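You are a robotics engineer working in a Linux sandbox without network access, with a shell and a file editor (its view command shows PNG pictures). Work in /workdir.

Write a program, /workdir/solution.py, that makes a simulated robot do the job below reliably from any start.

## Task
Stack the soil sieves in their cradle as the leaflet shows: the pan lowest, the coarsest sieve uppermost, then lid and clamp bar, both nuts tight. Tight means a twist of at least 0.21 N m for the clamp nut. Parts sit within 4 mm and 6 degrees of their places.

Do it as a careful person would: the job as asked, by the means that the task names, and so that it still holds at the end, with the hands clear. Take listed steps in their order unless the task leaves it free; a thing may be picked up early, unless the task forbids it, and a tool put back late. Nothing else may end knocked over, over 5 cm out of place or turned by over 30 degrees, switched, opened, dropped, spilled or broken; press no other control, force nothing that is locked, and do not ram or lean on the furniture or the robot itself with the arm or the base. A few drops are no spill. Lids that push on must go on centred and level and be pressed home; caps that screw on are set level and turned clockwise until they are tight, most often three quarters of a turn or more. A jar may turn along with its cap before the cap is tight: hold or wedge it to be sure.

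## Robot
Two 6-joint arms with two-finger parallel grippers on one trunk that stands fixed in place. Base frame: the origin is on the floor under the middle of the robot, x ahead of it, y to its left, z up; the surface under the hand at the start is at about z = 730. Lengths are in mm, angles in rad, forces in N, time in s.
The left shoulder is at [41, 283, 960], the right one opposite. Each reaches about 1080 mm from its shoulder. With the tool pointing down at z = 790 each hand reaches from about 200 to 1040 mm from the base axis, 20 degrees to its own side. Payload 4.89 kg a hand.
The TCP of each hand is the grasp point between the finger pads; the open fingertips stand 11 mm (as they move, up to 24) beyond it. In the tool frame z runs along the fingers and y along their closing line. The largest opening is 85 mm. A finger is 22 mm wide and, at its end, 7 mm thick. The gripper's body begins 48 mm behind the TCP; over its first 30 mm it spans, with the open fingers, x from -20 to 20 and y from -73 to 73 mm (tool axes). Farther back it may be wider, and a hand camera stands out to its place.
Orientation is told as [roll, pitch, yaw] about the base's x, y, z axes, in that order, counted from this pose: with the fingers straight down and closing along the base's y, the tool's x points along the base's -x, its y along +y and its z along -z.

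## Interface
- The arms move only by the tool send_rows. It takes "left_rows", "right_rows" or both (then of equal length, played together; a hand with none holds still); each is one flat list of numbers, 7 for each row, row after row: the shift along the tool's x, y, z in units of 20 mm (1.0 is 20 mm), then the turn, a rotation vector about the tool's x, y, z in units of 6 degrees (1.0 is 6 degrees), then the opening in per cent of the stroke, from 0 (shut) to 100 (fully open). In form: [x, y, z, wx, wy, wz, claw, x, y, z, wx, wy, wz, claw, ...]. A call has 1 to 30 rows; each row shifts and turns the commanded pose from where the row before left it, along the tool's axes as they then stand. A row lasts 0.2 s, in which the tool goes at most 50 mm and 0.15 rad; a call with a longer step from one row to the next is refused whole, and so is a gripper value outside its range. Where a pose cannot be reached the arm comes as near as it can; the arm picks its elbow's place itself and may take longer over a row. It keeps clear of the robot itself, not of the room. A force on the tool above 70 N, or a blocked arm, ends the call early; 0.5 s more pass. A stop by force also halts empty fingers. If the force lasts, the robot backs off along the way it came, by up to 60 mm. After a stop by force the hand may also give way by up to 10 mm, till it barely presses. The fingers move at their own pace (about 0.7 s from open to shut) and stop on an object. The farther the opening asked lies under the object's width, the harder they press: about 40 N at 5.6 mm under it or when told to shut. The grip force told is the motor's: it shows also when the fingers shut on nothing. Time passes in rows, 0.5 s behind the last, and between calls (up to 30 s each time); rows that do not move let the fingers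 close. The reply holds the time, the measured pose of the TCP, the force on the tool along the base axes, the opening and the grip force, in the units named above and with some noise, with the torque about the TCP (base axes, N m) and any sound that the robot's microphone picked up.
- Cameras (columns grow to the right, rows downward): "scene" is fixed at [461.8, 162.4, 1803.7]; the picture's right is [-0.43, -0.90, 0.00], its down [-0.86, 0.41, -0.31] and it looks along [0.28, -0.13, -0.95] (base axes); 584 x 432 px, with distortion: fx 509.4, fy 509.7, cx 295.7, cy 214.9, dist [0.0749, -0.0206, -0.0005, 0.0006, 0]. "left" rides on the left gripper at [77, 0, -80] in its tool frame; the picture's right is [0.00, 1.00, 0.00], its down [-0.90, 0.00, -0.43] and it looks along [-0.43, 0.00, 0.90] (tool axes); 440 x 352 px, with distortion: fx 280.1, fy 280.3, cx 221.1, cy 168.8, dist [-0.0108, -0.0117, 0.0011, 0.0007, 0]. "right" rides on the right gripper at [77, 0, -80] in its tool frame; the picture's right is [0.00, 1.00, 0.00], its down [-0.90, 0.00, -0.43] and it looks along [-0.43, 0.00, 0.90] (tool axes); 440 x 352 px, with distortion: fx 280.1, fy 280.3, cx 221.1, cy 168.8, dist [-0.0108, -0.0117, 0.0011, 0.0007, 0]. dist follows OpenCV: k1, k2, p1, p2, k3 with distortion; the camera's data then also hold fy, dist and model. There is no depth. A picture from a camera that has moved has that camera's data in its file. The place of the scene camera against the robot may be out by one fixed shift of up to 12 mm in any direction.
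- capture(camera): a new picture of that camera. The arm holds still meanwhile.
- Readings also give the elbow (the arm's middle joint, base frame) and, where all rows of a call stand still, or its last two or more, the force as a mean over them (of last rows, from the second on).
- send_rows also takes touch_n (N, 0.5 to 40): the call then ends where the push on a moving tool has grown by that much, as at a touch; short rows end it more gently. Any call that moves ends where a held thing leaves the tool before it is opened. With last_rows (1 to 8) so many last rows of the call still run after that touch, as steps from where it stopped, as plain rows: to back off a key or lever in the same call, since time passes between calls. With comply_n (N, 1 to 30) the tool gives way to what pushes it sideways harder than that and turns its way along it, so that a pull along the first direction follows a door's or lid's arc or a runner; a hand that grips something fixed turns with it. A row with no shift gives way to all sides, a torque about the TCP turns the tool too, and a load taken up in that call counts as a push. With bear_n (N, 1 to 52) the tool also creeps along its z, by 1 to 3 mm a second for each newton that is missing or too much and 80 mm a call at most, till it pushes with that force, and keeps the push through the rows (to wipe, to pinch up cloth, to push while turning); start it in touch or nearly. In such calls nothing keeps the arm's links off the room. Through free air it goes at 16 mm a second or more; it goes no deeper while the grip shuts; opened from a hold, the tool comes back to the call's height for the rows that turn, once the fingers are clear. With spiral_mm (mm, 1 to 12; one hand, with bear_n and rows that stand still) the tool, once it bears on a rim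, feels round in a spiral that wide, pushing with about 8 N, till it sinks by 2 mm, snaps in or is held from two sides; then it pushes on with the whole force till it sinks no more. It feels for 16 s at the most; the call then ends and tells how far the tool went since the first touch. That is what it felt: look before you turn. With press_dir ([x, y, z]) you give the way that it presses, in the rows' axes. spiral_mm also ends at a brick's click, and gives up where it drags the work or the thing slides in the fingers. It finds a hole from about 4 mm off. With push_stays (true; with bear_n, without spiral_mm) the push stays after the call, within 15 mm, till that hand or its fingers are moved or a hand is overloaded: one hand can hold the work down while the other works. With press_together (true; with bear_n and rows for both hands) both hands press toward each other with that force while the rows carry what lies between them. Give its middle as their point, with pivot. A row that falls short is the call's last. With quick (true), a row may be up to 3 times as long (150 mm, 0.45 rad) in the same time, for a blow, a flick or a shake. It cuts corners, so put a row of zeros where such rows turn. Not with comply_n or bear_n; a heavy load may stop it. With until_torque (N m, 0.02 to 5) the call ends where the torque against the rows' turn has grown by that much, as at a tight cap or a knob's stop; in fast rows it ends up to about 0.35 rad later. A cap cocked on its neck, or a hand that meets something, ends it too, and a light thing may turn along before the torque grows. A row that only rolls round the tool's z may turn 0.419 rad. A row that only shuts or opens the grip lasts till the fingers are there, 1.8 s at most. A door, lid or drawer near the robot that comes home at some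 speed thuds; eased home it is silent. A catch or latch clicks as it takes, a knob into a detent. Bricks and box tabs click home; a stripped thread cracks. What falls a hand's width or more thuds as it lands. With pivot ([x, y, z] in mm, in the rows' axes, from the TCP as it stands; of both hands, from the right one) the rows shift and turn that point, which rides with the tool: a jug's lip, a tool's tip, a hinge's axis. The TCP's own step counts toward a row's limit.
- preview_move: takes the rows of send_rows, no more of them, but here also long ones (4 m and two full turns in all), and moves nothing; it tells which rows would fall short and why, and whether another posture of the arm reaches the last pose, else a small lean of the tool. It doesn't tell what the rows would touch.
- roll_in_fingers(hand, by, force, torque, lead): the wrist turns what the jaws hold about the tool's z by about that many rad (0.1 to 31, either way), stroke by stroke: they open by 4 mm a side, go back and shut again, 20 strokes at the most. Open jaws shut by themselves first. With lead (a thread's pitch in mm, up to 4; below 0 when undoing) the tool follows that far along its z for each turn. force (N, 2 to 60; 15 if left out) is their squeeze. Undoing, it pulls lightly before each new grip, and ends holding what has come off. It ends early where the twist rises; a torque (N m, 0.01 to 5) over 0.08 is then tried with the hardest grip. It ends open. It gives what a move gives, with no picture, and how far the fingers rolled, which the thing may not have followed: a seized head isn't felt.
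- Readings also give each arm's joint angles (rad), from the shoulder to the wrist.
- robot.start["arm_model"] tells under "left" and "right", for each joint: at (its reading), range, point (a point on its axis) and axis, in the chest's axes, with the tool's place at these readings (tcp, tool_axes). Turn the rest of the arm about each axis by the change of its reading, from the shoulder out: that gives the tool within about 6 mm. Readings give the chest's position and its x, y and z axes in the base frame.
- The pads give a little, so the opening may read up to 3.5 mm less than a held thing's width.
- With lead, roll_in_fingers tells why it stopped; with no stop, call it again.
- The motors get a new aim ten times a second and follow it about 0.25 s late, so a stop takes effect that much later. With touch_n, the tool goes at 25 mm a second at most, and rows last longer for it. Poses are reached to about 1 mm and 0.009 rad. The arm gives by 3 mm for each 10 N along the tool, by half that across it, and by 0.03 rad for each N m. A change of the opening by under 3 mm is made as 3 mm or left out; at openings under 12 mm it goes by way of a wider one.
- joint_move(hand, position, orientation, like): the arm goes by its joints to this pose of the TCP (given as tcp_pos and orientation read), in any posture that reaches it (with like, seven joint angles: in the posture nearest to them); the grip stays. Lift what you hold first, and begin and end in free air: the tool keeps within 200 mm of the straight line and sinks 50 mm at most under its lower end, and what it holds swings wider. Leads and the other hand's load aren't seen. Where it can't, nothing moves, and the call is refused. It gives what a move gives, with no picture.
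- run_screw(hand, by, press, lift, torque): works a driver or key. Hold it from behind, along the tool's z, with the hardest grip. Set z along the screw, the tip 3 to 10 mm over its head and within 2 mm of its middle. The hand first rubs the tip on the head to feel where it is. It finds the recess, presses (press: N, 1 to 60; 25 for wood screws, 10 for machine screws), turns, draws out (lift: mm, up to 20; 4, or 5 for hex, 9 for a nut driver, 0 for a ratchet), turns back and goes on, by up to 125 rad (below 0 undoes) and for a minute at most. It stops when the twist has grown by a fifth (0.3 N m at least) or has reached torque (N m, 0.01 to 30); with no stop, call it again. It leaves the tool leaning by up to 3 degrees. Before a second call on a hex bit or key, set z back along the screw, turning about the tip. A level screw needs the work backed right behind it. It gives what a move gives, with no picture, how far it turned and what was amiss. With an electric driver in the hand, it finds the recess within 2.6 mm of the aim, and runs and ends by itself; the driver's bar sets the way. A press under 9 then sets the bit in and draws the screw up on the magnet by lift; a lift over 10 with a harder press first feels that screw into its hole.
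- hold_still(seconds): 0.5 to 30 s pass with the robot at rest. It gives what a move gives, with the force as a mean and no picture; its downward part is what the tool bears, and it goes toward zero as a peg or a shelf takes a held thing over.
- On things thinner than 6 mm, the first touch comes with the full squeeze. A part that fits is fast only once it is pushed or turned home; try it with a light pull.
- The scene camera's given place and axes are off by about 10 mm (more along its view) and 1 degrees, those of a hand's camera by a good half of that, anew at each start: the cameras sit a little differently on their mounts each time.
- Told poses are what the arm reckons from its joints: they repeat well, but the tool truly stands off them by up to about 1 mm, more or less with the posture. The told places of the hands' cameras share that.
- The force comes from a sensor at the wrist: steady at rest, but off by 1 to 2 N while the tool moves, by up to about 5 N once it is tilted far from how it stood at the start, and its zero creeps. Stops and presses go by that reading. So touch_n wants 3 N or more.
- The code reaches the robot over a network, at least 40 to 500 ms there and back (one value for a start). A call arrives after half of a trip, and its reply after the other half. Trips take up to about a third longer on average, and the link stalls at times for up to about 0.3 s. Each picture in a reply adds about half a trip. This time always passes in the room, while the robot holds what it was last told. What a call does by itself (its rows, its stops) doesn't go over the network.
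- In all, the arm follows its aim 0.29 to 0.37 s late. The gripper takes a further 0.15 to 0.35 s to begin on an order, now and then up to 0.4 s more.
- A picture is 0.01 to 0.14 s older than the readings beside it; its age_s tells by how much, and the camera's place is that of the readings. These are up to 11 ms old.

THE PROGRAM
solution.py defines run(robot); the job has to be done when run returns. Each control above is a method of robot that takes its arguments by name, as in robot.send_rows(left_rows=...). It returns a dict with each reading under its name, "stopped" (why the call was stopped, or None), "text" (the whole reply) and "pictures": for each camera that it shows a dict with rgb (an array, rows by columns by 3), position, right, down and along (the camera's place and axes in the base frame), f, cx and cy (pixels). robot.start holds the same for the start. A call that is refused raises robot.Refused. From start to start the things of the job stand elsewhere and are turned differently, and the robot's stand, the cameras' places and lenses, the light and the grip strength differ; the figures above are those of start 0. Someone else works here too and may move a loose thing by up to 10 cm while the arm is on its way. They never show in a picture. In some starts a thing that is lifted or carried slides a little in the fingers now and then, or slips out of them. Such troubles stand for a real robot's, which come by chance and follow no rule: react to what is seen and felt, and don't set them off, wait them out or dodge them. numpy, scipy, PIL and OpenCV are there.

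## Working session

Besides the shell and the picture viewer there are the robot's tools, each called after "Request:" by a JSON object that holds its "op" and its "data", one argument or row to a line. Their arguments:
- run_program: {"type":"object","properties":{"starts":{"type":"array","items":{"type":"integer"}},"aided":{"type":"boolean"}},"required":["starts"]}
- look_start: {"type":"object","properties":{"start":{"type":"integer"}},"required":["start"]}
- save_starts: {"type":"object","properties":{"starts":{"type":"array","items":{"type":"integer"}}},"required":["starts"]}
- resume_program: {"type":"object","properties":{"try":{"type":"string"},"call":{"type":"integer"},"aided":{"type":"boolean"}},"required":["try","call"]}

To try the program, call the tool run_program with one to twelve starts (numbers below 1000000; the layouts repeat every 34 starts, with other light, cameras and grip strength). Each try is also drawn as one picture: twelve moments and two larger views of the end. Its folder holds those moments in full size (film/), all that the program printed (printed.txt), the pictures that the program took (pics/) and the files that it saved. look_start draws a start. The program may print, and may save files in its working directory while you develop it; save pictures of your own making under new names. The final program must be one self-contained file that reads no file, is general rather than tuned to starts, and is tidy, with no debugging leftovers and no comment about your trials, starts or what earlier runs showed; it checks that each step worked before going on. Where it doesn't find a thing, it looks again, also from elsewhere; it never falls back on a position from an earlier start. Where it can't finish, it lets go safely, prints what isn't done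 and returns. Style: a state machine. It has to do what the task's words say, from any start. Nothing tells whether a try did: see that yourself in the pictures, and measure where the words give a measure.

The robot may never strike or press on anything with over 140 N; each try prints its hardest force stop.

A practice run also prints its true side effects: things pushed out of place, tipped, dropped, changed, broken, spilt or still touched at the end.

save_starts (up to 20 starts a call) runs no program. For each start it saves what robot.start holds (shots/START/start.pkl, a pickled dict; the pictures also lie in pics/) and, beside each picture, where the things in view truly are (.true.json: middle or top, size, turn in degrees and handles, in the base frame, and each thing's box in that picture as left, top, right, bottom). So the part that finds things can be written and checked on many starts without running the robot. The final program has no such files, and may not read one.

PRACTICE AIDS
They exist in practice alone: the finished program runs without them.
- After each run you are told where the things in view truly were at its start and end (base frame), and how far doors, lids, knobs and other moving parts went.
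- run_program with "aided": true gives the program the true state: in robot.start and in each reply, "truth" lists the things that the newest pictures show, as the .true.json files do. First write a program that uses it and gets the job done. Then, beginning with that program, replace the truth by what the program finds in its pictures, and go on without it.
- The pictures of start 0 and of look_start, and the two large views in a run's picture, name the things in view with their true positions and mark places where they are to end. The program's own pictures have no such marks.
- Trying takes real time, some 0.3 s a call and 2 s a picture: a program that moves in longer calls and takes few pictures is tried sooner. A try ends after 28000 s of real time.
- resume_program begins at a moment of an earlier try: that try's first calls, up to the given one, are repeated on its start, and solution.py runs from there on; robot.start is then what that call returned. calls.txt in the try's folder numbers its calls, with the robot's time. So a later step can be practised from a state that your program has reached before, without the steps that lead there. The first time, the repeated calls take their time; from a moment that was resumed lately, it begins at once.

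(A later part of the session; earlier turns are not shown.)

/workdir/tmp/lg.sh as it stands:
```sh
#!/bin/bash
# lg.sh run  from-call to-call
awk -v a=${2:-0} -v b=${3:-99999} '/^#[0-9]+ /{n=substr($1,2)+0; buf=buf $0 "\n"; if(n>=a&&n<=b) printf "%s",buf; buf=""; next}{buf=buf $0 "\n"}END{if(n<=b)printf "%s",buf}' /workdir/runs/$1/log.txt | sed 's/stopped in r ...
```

Request:
{"op": "run_program", "data": {
  "starts": [3,5,10,14]
}}

```text
start 3: the program ran to its end; ended at 1950 s after 1025 calls; force stops 0; side effects: none; picture: runs/023_start3/film.png
truly, at the start (base frame, mm): sieve cradle middle [763.0, -48.0, 827.0], turned 139.0 degrees; sieve pan middle [820.0, 274.0, 749.0], turned -94.0 degrees; yellow soil sieve middle [723.0, -240.0, 751.0], turned 147.0 degrees; blue soil sieve middle [811.0, 159.0, 752.0], turned -108.0 degrees; red soil sieve middle [908.0, -477.0, 752.0], turned 92.0 degrees; green soil sieve middle [675.0, 331.0, 752.0], turned -125.0 degrees; orange soil sieve middle [929.0, -232.0, 750.0], turned 95.0 degrees; purple soil sieve middle [683.0, 155.0, 752.0], turned -75.0 degrees; sieve lid middle [688.0, -429.0, 752.0], turned 94.0 degrees; clamp bar middle [913.0, 302.0, 747.0], turned -86.0 degrees; clamp nut middle [911.0, -360.0, 746.0], turned -75.0 degrees; clamp nut middle [830.0, -322.0, 746.0], turned -93.0 degrees; sieve board middle [795.0, 218.0, 737.0], turned -94.0 degrees
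truly, at the end (base frame, mm): sieve cradle middle [763.0, -48.0, 827.0], turned 140.0 degrees; sieve pan middle [763.0, -48.0, 753.0], turned -53.0 degrees; yellow soil sieve middle [762.0, -48.0, 772.0], turned 167.0 degrees; blue soil sieve middle [762.0, -48.0, 794.0], turned -90.0 degrees; red soil sieve middle [762.0, -48.0, 816.0], turned 61.0 degrees; green soil sieve middle [763.0, -47.0, 837.0], turned -45.0 degrees; orange soil sieve middle [763.0, -48.0, 859.0], turned 127.0 degrees; purple soil sieve middle [762.0, -48.0, 881.0], turned -48.0 degrees; sieve lid middle [762.0, -48.0, 904.0], turned 107.0 degrees; clamp bar middle [764.0, -48.0, 906.0], turned -41.0 degrees; clamp nut middle [901.0, -229.0, 745.0], turned -89.0 degrees; clamp nut middle [813.0, -91.0, 922.0], turned -166.0 degrees; clamp board middle [814.0, -364.0, 734.0], turned -89.0 degrees
#89 CARRY: DROP pan at [717.  -2. 217.], cradle [763. -48.]
#210 CARRY: DROP yellow sieve at [ 783. -119.  215.], cradle [763. -47.]
#292 CARRY: DROP blue sieve at [839.  83. 146.], cradle [764. -47.]
#360 CARRY: DROP red sieve at [763. -48. 215.], cradle [763. -48.]
#440 CARRY: DROP green sieve at [797.  77. 128.], cradle [764. -47.]
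#507 CARRY: DROP orange sieve at [ 852. -135.  215.], cradle [763. -48.]
#577 CARRY: DROP purple sieve at [803.  98. 215.], cradle [764. -47.]
#647 CARRY: DROP lid at [ 802. -192.  171.], cradle [763. -48.]
#714 CARRY: DROP bar at [869. 172.  60.], cradle [764. -47.]
#807 CARRY: DROP nut at [ 811. -221.  125.], cradle [763. -47.]
#887 CARRY: DROP nut at [732. -48. 217.], cradle [763. -48.]
#1023 giving up: no progress in SEARCH
#1025 not done: nut, tightening

start 5: the program ran to its end; ended at 2593 s after 1167 calls; force stops 0; side effects: none; picture: runs/023_start5/film.png
truly, at the start (base frame, mm): sieve cradle middle [780.0, 39.0, 827.0], turned -114.0 degrees; sieve pan middle [813.0, 370.0, 749.0], turned -87.0 degrees; yellow soil sieve middle [709.0, -200.0, 752.0], turned -41.0 degrees; blue soil sieve middle [863.0, 232.0, 752.0], turned 123.0 degrees; red soil sieve middle [918.0, -429.0, 750.0], turned -76.0 degrees; green soil sieve middle [700.0, 391.0, 752.0], turned 95.0 degrees; orange soil sieve middle [838.0, -170.0, 750.0], turned 127.0 degrees; purple soil sieve middle [703.0, 249.0, 752.0], turned -90.0 degrees; sieve lid middle [688.0, -396.0, 752.0], turned 31.0 degrees; clamp bar middle [951.0, 412.0, 743.0], turned 167.0 degrees; clamp nut middle [859.0, -281.0, 746.0], turned -91.0 degrees; clamp nut middle [809.0, -353.0, 746.0], turned 135.0 degrees; clamp board middle [800.0, -300.0, 734.0], turned -90.0 degrees; sieve board middle [796.0, 311.0, 737.0], turned -87.0 degrees
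truly, at the end (base frame, mm): sieve cradle middle [760.0, -16.0, 827.0], turned -109.0 degrees; sieve pan middle [760.0, -15.0, 753.0], turned -143.0 degrees; yellow soil sieve middle [760.0, -15.0, 772.0], turned -53.0 degrees; blue soil sieve middle [760.0, -15.0, 794.0], turned 45.0 degrees; red soil sieve middle [759.0, -16.0, 816.0], turned -42.0 degrees; green soil sieve middle [759.0, -16.0, 837.0], turned 174.0 degrees; orange soil sieve middle [758.0, -16.0, 859.0], turned 136.0 degrees; purple soil sieve middle [758.0, -16.0, 881.0], turned 132.0 degrees; sieve lid middle [759.0, -16.0, 904.0], turned 68.0 degrees; clamp bar middle [760.0, -15.0, 906.0], turned -109.0 degrees; clamp nut middle [738.0, -78.0, 920.0], turned 21.0 degrees; clamp nut middle [781.0, 47.0, 920.0], turned -147.0 degrees; sieve board middle [796.0, 311.0, 737.0], turned -87.0 degrees; clamp board middle [800.0, -300.0, 734.0], turned -90.0 degrees
#133 CARRY: DROP pan at [813. 370.  56.], cradle [760. -15.]
#203 CARRY: DROP yellow sieve at [821. -76. 215.], cradle [761. -15.]
#285 CARRY: DROP blue sieve at [815. 155.  54.], cradle [760. -15.]
#353 CARRY: DROP red sieve at [ 911. -379.   79.], cradle [760. -15.]
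#424 CARRY: DROP green sieve at [798. 129. 215.], cradle [760. -15.]
#495 CARRY: DROP orange sieve at [ 835. -145.  123.], cradle [761. -15.]
#562 CARRY: stopped in row 9 (left hand): the held thing left the tool
#593 CARRY: DROP purple sieve at [760. -15. 215.], cradle [760. -15.]
#814 CARRY: DROP lid at [ 759. -246.   56.], cradle [761. -15.]
#884 CARRY: DROP bar at [865.  89. 150.], cradle [760. -15.]
#955 CARRY: DROP nut at [ 859. -282.   56.], cradle [761. -15.]
#1033 CARRY: DROP nut at [ 844. -214.   56.], cradle [761. -15.]
#1167 done: the sieves are stacked and clamped

start 10: the program ran to its end; ended at 1875 s after 858 calls; force stops 0; side effects: none; picture: runs/023_start10/film.png
truly, at the start (base frame, mm): sieve cradle middle [742.0, -82.0, 827.0], turned -142.0 degrees; sieve pan middle [844.0, 306.0, 749.0], turned 158.0 degrees; yellow soil sieve middle [953.0, -407.0, 752.0], turned 122.0 degrees; blue soil sieve middle [837.0, 122.0, 752.0], turned 83.0 degrees; red soil sieve middle [824.0, -435.0, 752.0], turned -90.0 degrees; green soil sieve middle [733.0, 302.0, 752.0], turned 176.0 degrees; orange soil sieve middle [798.0, -302.0, 752.0], turned 167.0 degrees; purple soil sieve middle [690.0, 144.0, 752.0], turned 91.0 degrees; sieve lid middle [668.0, -364.0, 752.0], turned -79.0 degrees; clamp bar middle [923.0, 229.0, 751.0], turned -96.0 degrees; clamp nut middle [952.0, -295.0, 746.0], turned 123.0 degrees; clamp nut middle [907.0, -522.0, 738.0], turned 8.0 degrees; sieve board middle [804.0, 241.0, 737.0], turned -96.0 degrees; clamp board middle [809.0, -375.0, 734.0], turned -95.0 degrees
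truly, at the end (base frame, mm): sieve cradle middle [742.0, -82.0, 827.0], turned -142.0 degrees; sieve pan middle [742.0, -82.0, 753.0], turned 148.0 degrees; yellow soil sieve middle [742.0, -81.0, 772.0], turned 114.0 degrees; blue soil sieve middle [742.0, -81.0, 794.0], turned 123.0 degrees; red soil sieve middle [741.0, -81.0, 816.0], turned -83.0 degrees; green soil sieve middle [740.0, -81.0, 838.0], turned 162.0 degrees; purple soil sieve middle [740.0, -81.0, 882.0], turned 102.0 degrees; sieve lid middle [741.0, -81.0, 904.0], turned -46.0 degrees; clamp bar middle [742.0, -82.0, 907.0], turned -141.0 degrees; clamp nut middle [690.0, -123.0, 921.0], turned 129.0 degrees; clamp board middle [810.0, -377.0, 734.0], turned -96.0 degrees
#90 CARRY: DROP pan at [742. -81. 103.], cradle [742. -81.]
#125 CARRY: DROP yellow sieve at [ 847. -187.  169.], cradle [742. -81.]
#194 CARRY: DROP blue sieve at [781.  63. 169.], cradle [742. -82.]
#261 CARRY: DROP red sieve at [ 822. -384.   73.], cradle [742. -81.]
#330 CARRY: DROP green sieve at [743. 254.  73.], cradle [742. -82.]
#400 CARRY: DROP orange sieve at [ 785. -155.  215.], cradle [742. -81.]
#480 CARRY: DROP purple sieve at [708. 128.  54.], cradle [742. -82.]
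#552 CARRY: DROP lid at [ 781. -226.  217.], cradle [742. -81.]
#620 CARRY: DROP bar at [780.  62. 173.], cradle [742. -82.]
#687 CARRY: DROP nut at [ 897. -241.   56.], cradle [742. -81.]
#768 CARRY: DROP nut at [ 847. -187.  125.], cradle [742. -81.]
#858 done: the sieves are stacked and clamped

start 14: the program ran to its end; ended at 2249 s after 1051 calls; force stops 0; side effects: none; picture: runs/023_start14/film.png
truly, at the start (base frame, mm): sieve cradle middle [883.0, -64.0, 827.0], turned 104.0 degrees; sieve pan middle [869.0, 329.0, 749.0], turned -128.0 degrees; yellow soil sieve middle [677.0, -305.0, 752.0], turned 90.0 degrees; blue soil sieve middle [807.0, 202.0, 752.0], turned 76.0 degrees; red soil sieve middle [798.0, -513.0, 752.0], turned 143.0 degrees; green soil sieve middle [705.0, 289.0, 752.0], turned -79.0 degrees; orange soil sieve middle [795.0, -302.0, 752.0], turned -170.0 degrees; purple soil sieve middle [693.0, 174.0, 752.0], turned -99.0 degrees; sieve lid middle [666.0, -472.0, 752.0], turned 177.0 degrees; clamp bar middle [899.0, 170.0, 751.0], turned -104.0 degrees; clamp nut middle [791.0, -382.0, 746.0], turned 34.0 degrees; clamp nut middle [893.0, -512.0, 746.0], turned -102.0 degrees; sieve board middle [793.0, 222.0, 737.0], turned -96.0 degrees; clamp board middle [800.0, -411.0, 734.0], turned -84.0 degrees
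truly, at the end (base frame, mm): sieve cradle middle [810.0, -18.0, 827.0], turned 116.0 degrees; sieve pan middle [810.0, -18.0, 753.0], turned -170.0 degrees; yellow soil sieve middle [810.0, -18.0, 772.0], turned 43.0 degrees; blue soil sieve middle [810.0, -18.0, 794.0], turned 57.0 degrees; red soil sieve middle [810.0, -18.0, 816.0], turned 175.0 degrees; green soil sieve middle [810.0, -18.0, 837.0], turned -126.0 degrees; orange soil sieve middle [810.0, -18.0, 859.0], turned 177.0 degrees; purple soil sieve middle [809.0, -18.0, 881.0], turned -96.0 degrees; sieve lid middle [809.0, -18.0, 904.0], turned 176.0 degrees; clamp bar middle [810.0, -18.0, 906.0], turned 116.0 degrees; clamp nut middle [839.0, -77.0, 920.0], turned -163.0 degrees; clamp nut middle [781.0, 41.0, 920.0], turned 18.0 degrees; clamp board middle [800.0, -411.0, 734.0], turned -84.0 degrees
#186 CARRY: DROP pan at [734. 135.  75.], cradle [810. -18.]
#258 CARRY: DROP yellow sieve at [ 771. -162.  123.], cradle [810. -18.]
#347 CARRY: DROP blue sieve at [810. 117. 215.], cradle [810. -18.]
#413 CARRY: DROP red sieve at [ 787. -373.   73.], cradle [810. -18.]
#484 CARRY: DROP green sieve at [810.  50. 215.], cradle [810. -18.]
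#566 CARRY: DROP orange sieve at [ 779. -209.   54.], cradle [810. -18.]
#636 CARRY: DROP purple sieve at [769. 135. 215.], cradle [810. -18.]
#703 CARRY: DROP lid at [ 718. -317.   56.], cradle [810. -18.]
#770 CARRY: DROP bar at [848. 128. 149.], cradle [810. -18.]
#835 CARRY: DROP nut at [ 795. -336.   56.], cradle [810. -17.]
#911 CARRY: DROP nut at [ 832. -259.   56.], cradle [810. -18.]
#1051 done: the sieves are stacked and clamped
```

```bash
cd /workdir; tmp/lg.sh 023_start3 875 1030; echo ------; tmp/lg.sh 023_start5 585 790
```

```text
 climb at [ 809.9 -221.4 816.2]
 ~ ['heard: thud']
CARRY: DROP nut at [732. -48. 217.], cradle [763. -48.]
#887 t1682 c0 r recover -> CHECK 
 seen nut: NO [893, 895, 898]
#889 t1694 c3 r check -> SEARCH cradle [763.5 -47.5 730. ] t0.0 y139 m0.92
 look_for nut: [ 584.8 -174.3 754.6] t58.6 y-2 m0.80
#898 t1707 c6 r search -> CHOOSE nut(584,-188)0.80
#907 t1707 c0 r choose -> INSPECT ======== nut
 seen nut: NO [910, 913]
#907 t1721 c2 r inspect -> SEARCH 
 look_for nut: [ 510.6 -320.4 743.6] t62.9 y10 m0.46 UPTURNED
#913 t1733 c13 r search -> CHOOSE nut(507,-309)0.46
#922 t1733 c0 r choose -> INSPECT ======== nut
 seen nut: NO [925, 928]
#922 t1754 c2 r inspect -> SEARCH 
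 look_for nut: [ 550.7 -465.8 753.6] t54.9 y161 m0.48 UPTURNED
#928 t1764 c15 r search -> CHOOSE nut(540,-462)0.48
#935 t1764 c0 r choose -> INSPECT ======== nut
 seen nut: NO [938, 940]
#935 t1786 c2 r inspect -> SEARCH 
 look_for nut: None
#940 t1799 c12 r search -> CHOOSE 
#949 t1799 c0 r choose -> SURVEY 
#949 t1839 c1 l survey -> TAKE_STOCK 
#976 t1839 c6 l take_stock -> CHECK nut(904,-228)0.64
 seen nut: [813.1 -90.6 914. ] t0.7 y14 m0.86 (3 views)
#976 t1860 c3 r check -> CHOOSE cradle [763.3 -47.6 730. ] t0.0 y139 m0.91
#987 t1860 c0 r choose -> INSPECT ======== nut
 seen nut: [ 892.9 -229. 745.8] t90.3 y0 m0.86 (2 views)
#987 t1872 c2 r inspect -> GRASP 
 grip none
 grip none
#993 t1872 c0 r grasp -> SEARCH 
 look_for nut: [ 893. -228.8 745.3] t90.0 y18 m0.86
#993 t1885 c15 r search -> CHOOSE nut(909,-228)0.86
#1002 t1885 c0 r choose -> INSPECT ======== nut
 seen nut: [ 892.8 -229.2 745.8] t90.8 y34 m0.84 (2 views)
#1002 t1908 c2 r inspect -> GRASP 
 grip none
 grip none
#1008 t1908 c0 r grasp -> SEARCH 
 look_for nut: [ 893.1 -228.6 745.1] t89.8 y-17 m0.86
#1008 t1920 c15 r search -> CHOOSE nut(909,-228)0.86
#1017 t1920 c0 r choose -> INSPECT ======== nut
 seen nut: [ 893. -228.8 745.3] t90.0 y-0 m0.85 (2 views)
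#1017 t1944 c2 r inspect -> GRASP 
 grip none
 grip none
#1023 t1944 c0 r grasp -> SEARCH 
giving up: no progress in SEARCH
#1023 t1950 c0 r finish -> END 
not done: nut, tightening
------
 climb at [799. 129.6 807.2]
 ~ ['heard: thud']
CARRY: DROP purple sieve at [760. -15. 215.], cradle [760. -15.]
#593 t1107 c0 l recover -> CHECK 
 seen purple sieve: NO [600, 603, 606]
#595 t1126 c3 r check -> SEARCH cradle [760.7 -15. 730. ] t0.0 y71 m0.88
 look_for purple sieve: None
#606 t1140 c1 r search -> CHOOSE bar(951,411)0.91 lid(689,-396)0.71 nut(810,-352)0.90 nut(860,-280)0.88
#615 t1140 c0 r choose -> SURVEY 
#615 t1175 c1 l survey -> TAKE_STOCK 
 look_for purple sieve: None
#642 t1175 c29 l take_stock -> CHECK bar(951,411)0.91 lid(798,141)0.75 nut(860,-280)0.88 nut(810,-352)0.88
 seen orange sieve: [758.5 -15.8 846.4] t0.6 y6 m0.91 (3 views)
#642 t1218 c3 l check -> CHOOSE cradle [760.2 -15.4 730. ] t0.0 y71 m0.87
#651 t1218 c0 l choose -> SURVEY 
#651 t1261 c1 l survey -> TAKE_STOCK 
 look_for purple sieve: [799. 140.9 731.3] t0.4 y0 m0.66 UPTURNED
#681 t1261 c33 l take_stock -> CHOOSE bar(951,411)0.91 lid(799,140)0.79 nut(860,-280)0.87 nut(810,-352)0.86 pur(799,140)0.66
#681 t1261 c0 l choose -> INSPECT ======== purple sieve
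 seen purple sieve: [798.4 141.1 730.8] t0.7 y-0 m0.72 (2 views) UPTURNED
#681 t1303 c2 l inspect -> GRASP 
 grip [798.6 141. 748.8] t0.7 y-15 rel tilt 0 twist -4 slack 135 gap 1
 seen purple sieve: [798.4 141.1 730.7] t0.8 y0 m0.73 (3 views) UPTURNED
 feel_in True off [ 0.2 -0.5 0.3] w79.2 F[0. 0.1 0. ]
#688 t1321 c2 l grasp -> TURN_OVER held [ -0.4 0.1 -19.1] t0.2 y15 m0.81 w78.5
 base purple sieve shift [0.4 1.1 1. ] m0.61
 feel_in True off [-0.5 -0.6 -0.2] w78.5 F[ 1.3 -2.2 -3.7]
#698 t1352 c2 r turn_over -> CARRY held [ -0. -0.2 -23.5] t0.4 y-105 m0.58 w78.5
 climb at [ 799.1 -160.1 807.8]
#717 t1371 c1 r carry -> LINE_UP goal [760.2 -15. 891.5] t0.0 y31 twist 10 slack 98
 base orange sieve shift [ 0. 0.1 -0. ] m0.89
#722 t1371 c1 r line_up -> SET_DOWN held [ -0.1 -0.3 -23.3] t0.2 y-105 m0.72 w78.5
 ! #725 [759.2 -15.4 891. ] F[0.5 2.1 1.2] w78.5: : touch
 height -0.3 off [ 0.6 -0.1] F[0.5 2.1 1.2]
#723 t1379 c0 r set_down -> CHECK 
 seen purple sieve: [758.7 -16.4 867.8] t0.2 y-74 m0.85 (3 views)
#727 t1399 c3 l check -> CHOOSE cradle [760.2 -15.5 730. ] t0.0 y71 m0.87
#739 t1399 c0 l choose -> INSPECT ======== lid
 seen lid: NO [742, 746]
#739 t1414 c2 l inspect -> SEARCH 
 look_for lid: None
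#746 t1428 c18 l search -> CHOOSE bar(951,411)0.91 nut(860,-280)0.87 nut(810,-352)0.86
#755 t1428 c0 l choose -> SURVEY 
#755 t1486 c1 l survey -> TAKE_STOCK 
#785 t1486 c27 l take_stock -> CHECK bar(951,412)0.91 lid(689,-395)0.72 nut(810,-352)0.87 nut(860,-280)0.87
 seen purple sieve: [759. -15.8 868.2] t0.4 y-74 m0.82 (3 views)
#785 t1531 c4 r check -> CHOOSE cradle [760.7 -15. 730. ] t0.0 y71 m0.86
```

View /workdir/runs/023_start3/film.png

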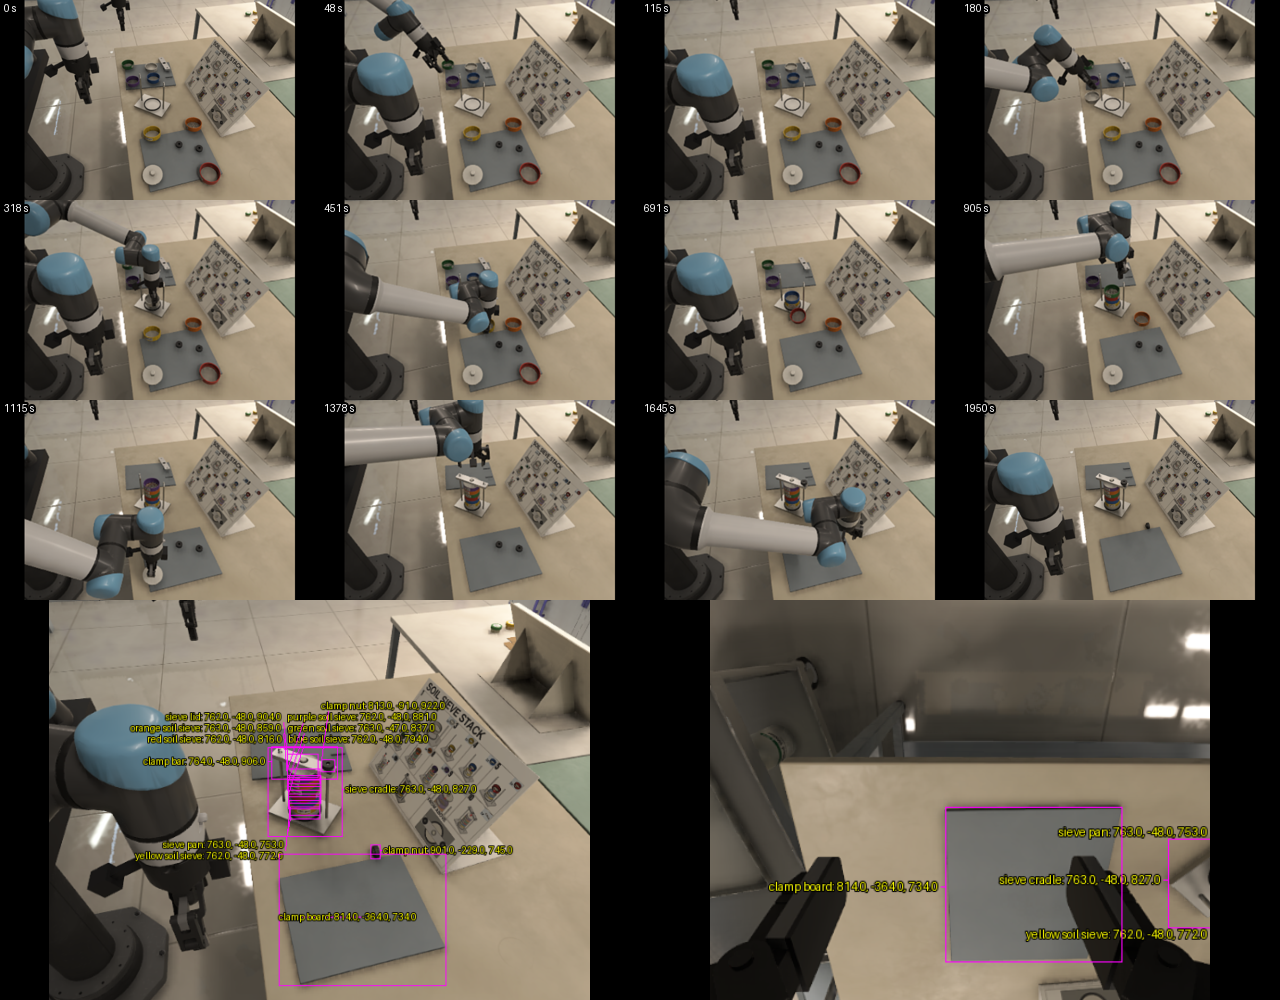

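```bash
cd /workdir; W=170 tmp/lg.sh 023_start3 85 180; echo -----; W=170 tmp/lg.sh 023_start14 905 1000; echo; for r in 3 5 10 14; do echo == $r; grep -E "NO \[|None|none|SET_ASIDE|UPTURNED|False" runs/023_start$r/log.txt | cut -c1-120 | head -40; done
```

```text
 climb at [657. 58.5 807.9]
 ~ ['heard: thud']
CARRY: DROP pan at [717. -2. 217.], cradle [763. -48.]
#89 t155 c0 l recover -> CHECK 
 seen pan: [762.9 -47.7 723.2] t1.3 y0 m0.91 (3 views) UPTURNED
#91 t172 c3 r check -> SEARCH cradle [763.1 -47.6 730. ] t0.0 y139 m0.85
 look_for pan: [664.5 32.5 730.3] t0.0 y-0 m0.86
#103 t184 c29 r search -> CHOOSE yel(723,-236)0.92 red(907,-476)0.86 ora(930,-228)0.86 gre(676,332)0.86 blu(812,159)0.84 pur(683,156)0.89 bar(913,303)0.94 lid(688,-427)0.
#112 t159 c0 l choose -> INSPECT ======== pan
 seen pan: [665.2 32.3 730.1] t0.2 y0 m0.79 (2 views)
#114 t230 c2 l inspect -> GRASP 
 grip [663.8 33.6 753. ] t15.1 y-45 rel tilt 15 twist -25 slack 273 gap 12
 seen pan: [665.1 32.3 730. ] t0.1 y-0 m0.76 (3 views)
 feel_in True off [0.2 0.3 0.1] w79.2 F[-0.2 0.8 2.9]
#121 t246 c2 l grasp -> CARRY held [ -4.2 0.3 -23. ] t15.0 y45 m0.78 w79.2
#130 t246 c0 l carry -> SET_ASIDE 
 ! #135 [868.9 40.4 753.1] F[1. 0.8 1.9] w79.2: : touch
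 height -0.2 off [0.8 0.2] F[1. 0.8 1.9]
#130 t264 c2 l set_aside -> CHECK 
#137 t278 c0 l check -> CHOOSE cradle [763.9 -47.4 730. ] t0.0 y140 m0.88
#149 t278 c0 l choose -> INSPECT ======== pan
 seen pan: [870.4 40.1 730.1] t0.0 y30 m0.77 (2 views)
#149 t286 c2 l inspect -> GRASP 
 grip [870.4 40.1 752.1] t0.0 y-15 rel tilt 0 twist 2 slack 32 gap 24
 seen pan: [870.3 40.1 729.9] t0.1 y30 m0.76 (3 views)
 feel_in True off [ 0.2 -1.1 1.2] w79.2 F[0.1 0. 0. ]
#155 t303 c2 l grasp -> CARRY held [ -0.8 0.4 -23.1] t0.1 y45 m0.75 w79.2
 climb at [ 688.9 -177.3 809.1]
#166 t318 c1 l carry -> LINE_UP goal [764.7 -47.8 765.1] t0.0 y-0 twist 24 slack 80
 base cradle shift [-0.4 0.2 -0. ] m0.93
#172 t318 c1 l line_up -> SET_DOWN held [ -0.8 0.4 -22.9] t0.1 y45 m0.75 w79.2
 ! #175 [764.2 -47.2 765.1] F[-0.4 -0.1 0.9] w79.2: : touch
 height 0.2 off [-0.1 0.4] F[-0.4 -0.1 0.9]
#173 t325 c0 l set_down -> CHECK 
 seen pan: [763.1 -47.2 742.6] t0.1 y44 m0.75 (3 views)
#177 t344 c3 r check -> CHOOSE cradle [763.2 -47.5 730. ] t0.0 y139 m0.85
-----
 climb at [ 810. -167.7 815.3]
CARRY: DROP nut at [ 832. -259. 56.], cradle [810. -18.]
#911 t1774 c0 r recover -> SEARCH 
 look_for nut: [ 849.1 -332. 738.4] t0.3 y0 m0.94
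#913 t1787 c14 r search -> CHOOSE nut(849,-331)0.94
#923 t1787 c0 r choose -> INSPECT ======== nut
 seen nut: [ 849.1 -333. 738.2] t1.4 y-0 m0.86 (2 views)
#923 t1811 c2 r inspect -> GRASP 
 grip [ 849.5 -332.4 767.3] t1.4 y-0 rel tilt 0 twist 3 slack 129 gap 193
 seen nut: [ 848.9 -333. 738.2] t1.5 y-0 m0.86 (3 views)
 feel_in True off [-0.1 -0.3 0.1] w29.6 F[-0.4 0.2 -0.1]
#929 t1826 c1 r grasp -> CARRY held [ -0. -0. -29.3] t0.4 y-0 m0.87 w29.6
 climb at [ 810. -167.7 815.3]
#938 t1837 c1 r carry -> LINE_UP goal [780.7 41.5 949.8] t0.0 y21 twist -2 slack 37
 base cradle shift [ 0.3 0.4 -0. ] m0.91
#944 t1837 c1 r line_up -> SET_DOWN held [ -0. -0.1 -28.7] t0.4 y-0 m0.85 w29.6
 ! #947 [780.8 41.3 949.7] F[0. 0.3 0.2] w29.2: : touch
 height 0.5 off [ 0.1 -0.2] F[0. 0.3 0.2]
#945 t1844 c0 r set_down -> SCREW 
 base nut shift [-0.4 -0.3 -0.1] m0.88
 feel_in True off [-0.3 -0.1 -0.3] w29.6 F[0. 0.4 0. ]
 roll 18.326 7 [780.8, 41.3, 946.1] [-0.06, -0.06, -0.03]
 roll 15.708 6 [781.1, 40.9, 944.0] [-0.09, -0.08, -0.04]
 roll 1.658 2 [781.4, 41.8, 943.7] [-0.08, 0.07, -0.02]
#949 t2008 c0 r screw -> CHECK 
 seen nut: [780.7 41.6 913.1] t0.6 y21 m0.83 (3 views)
#963 t2021 c3 r check -> CHOOSE cradle [810.4 -17.4 730. ] t0.0 y116 m0.90
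#973 t2021 c0 r choose -> TIGHTEN ======== nut
 base nut shift [-0.3 -0.2 0.2] m0.78
 feel_in True off [ 0.4 -0.1 -0.2] w29.6 F[ 0.5 -0.5 -0.5]
 roll 3.002 3 [780.7, 41.4, 941.6] [-0.1, 0.02, -0.03]
#973 t2054 c0 r tighten -> TIGHTEN 
 base nut shift [-0.1 -0.1 0.3] m0.73
 feel_in True off [ 0.1 -0.2 0.3] w30.0 F[ 0.5 -1. -0.3]
 roll 3.002 3 [839.5, -77.0, 942.7] [-0.1, 0.07, -0.03]
#983 t2085 c0 r tighten -> TIGHTEN 
 base nut shift [ 0.1 -0.4 0.3] m0.79
 feel_in True off [ 0.3 -0.1 -0.1] w29.2 F[0. 0.5 0.1]
 roll 3.002 3 [780.8, 41.3, 940.9] [-0.09, -0.01, -0.02]
#994 t2115 c0 r tighten -> TIGHTEN 

== 3
      seen pan: [762.9 -47.7 723.2] t1.3 y0 m0.91 (3 views) UPTURNED
#130 t246 c0 l carry -> SET_ASIDE 
      seen yellow sieve: NO [217, 220, 223]
      seen red sieve: NO [367, 370, 373]
      grip none
      seen nut: NO [893, 895, 898]
      seen nut: NO [910, 913]
      look_for nut: [ 510.6 -320.4  743.6] t62.9 y10 m0.46 UPTURNED
      seen nut: NO [925, 928]
      look_for nut: [ 550.7 -465.8  753.6] t54.9 y161 m0.48 UPTURNED
      seen nut: NO [938, 940]
      look_for nut: None
      grip none
      grip none
      grip none
      grip none
      grip none
      grip none
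== 5
      seen yellow sieve: NO [210, 213, 216]
      seen purple sieve: NO [600, 603, 606]
      look_for purple sieve: None
      look_for purple sieve: None
      look_for purple sieve: [799.  140.9 731.3] t0.4 y0 m0.66 UPTURNED
      seen purple sieve: [798.4 141.1 730.8] t0.7 y-0 m0.72 (2 views) UPTURNED
      seen purple sieve: [798.4 141.1 730.7] t0.8 y0 m0.73 (3 views) UPTURNED
      seen lid: NO [742, 746]
      look_for lid: None
      look_for lid: [ 720.6 -333.9  728.3] t8.2 y-0 m0.56 UPTURNED
== 10
      seen orange sieve: NO [407, 410, 413]
== 14
      seen yellow sieve: NO [273, 275, 279]
      seen green sieve: NO [492, 495, 498]
```

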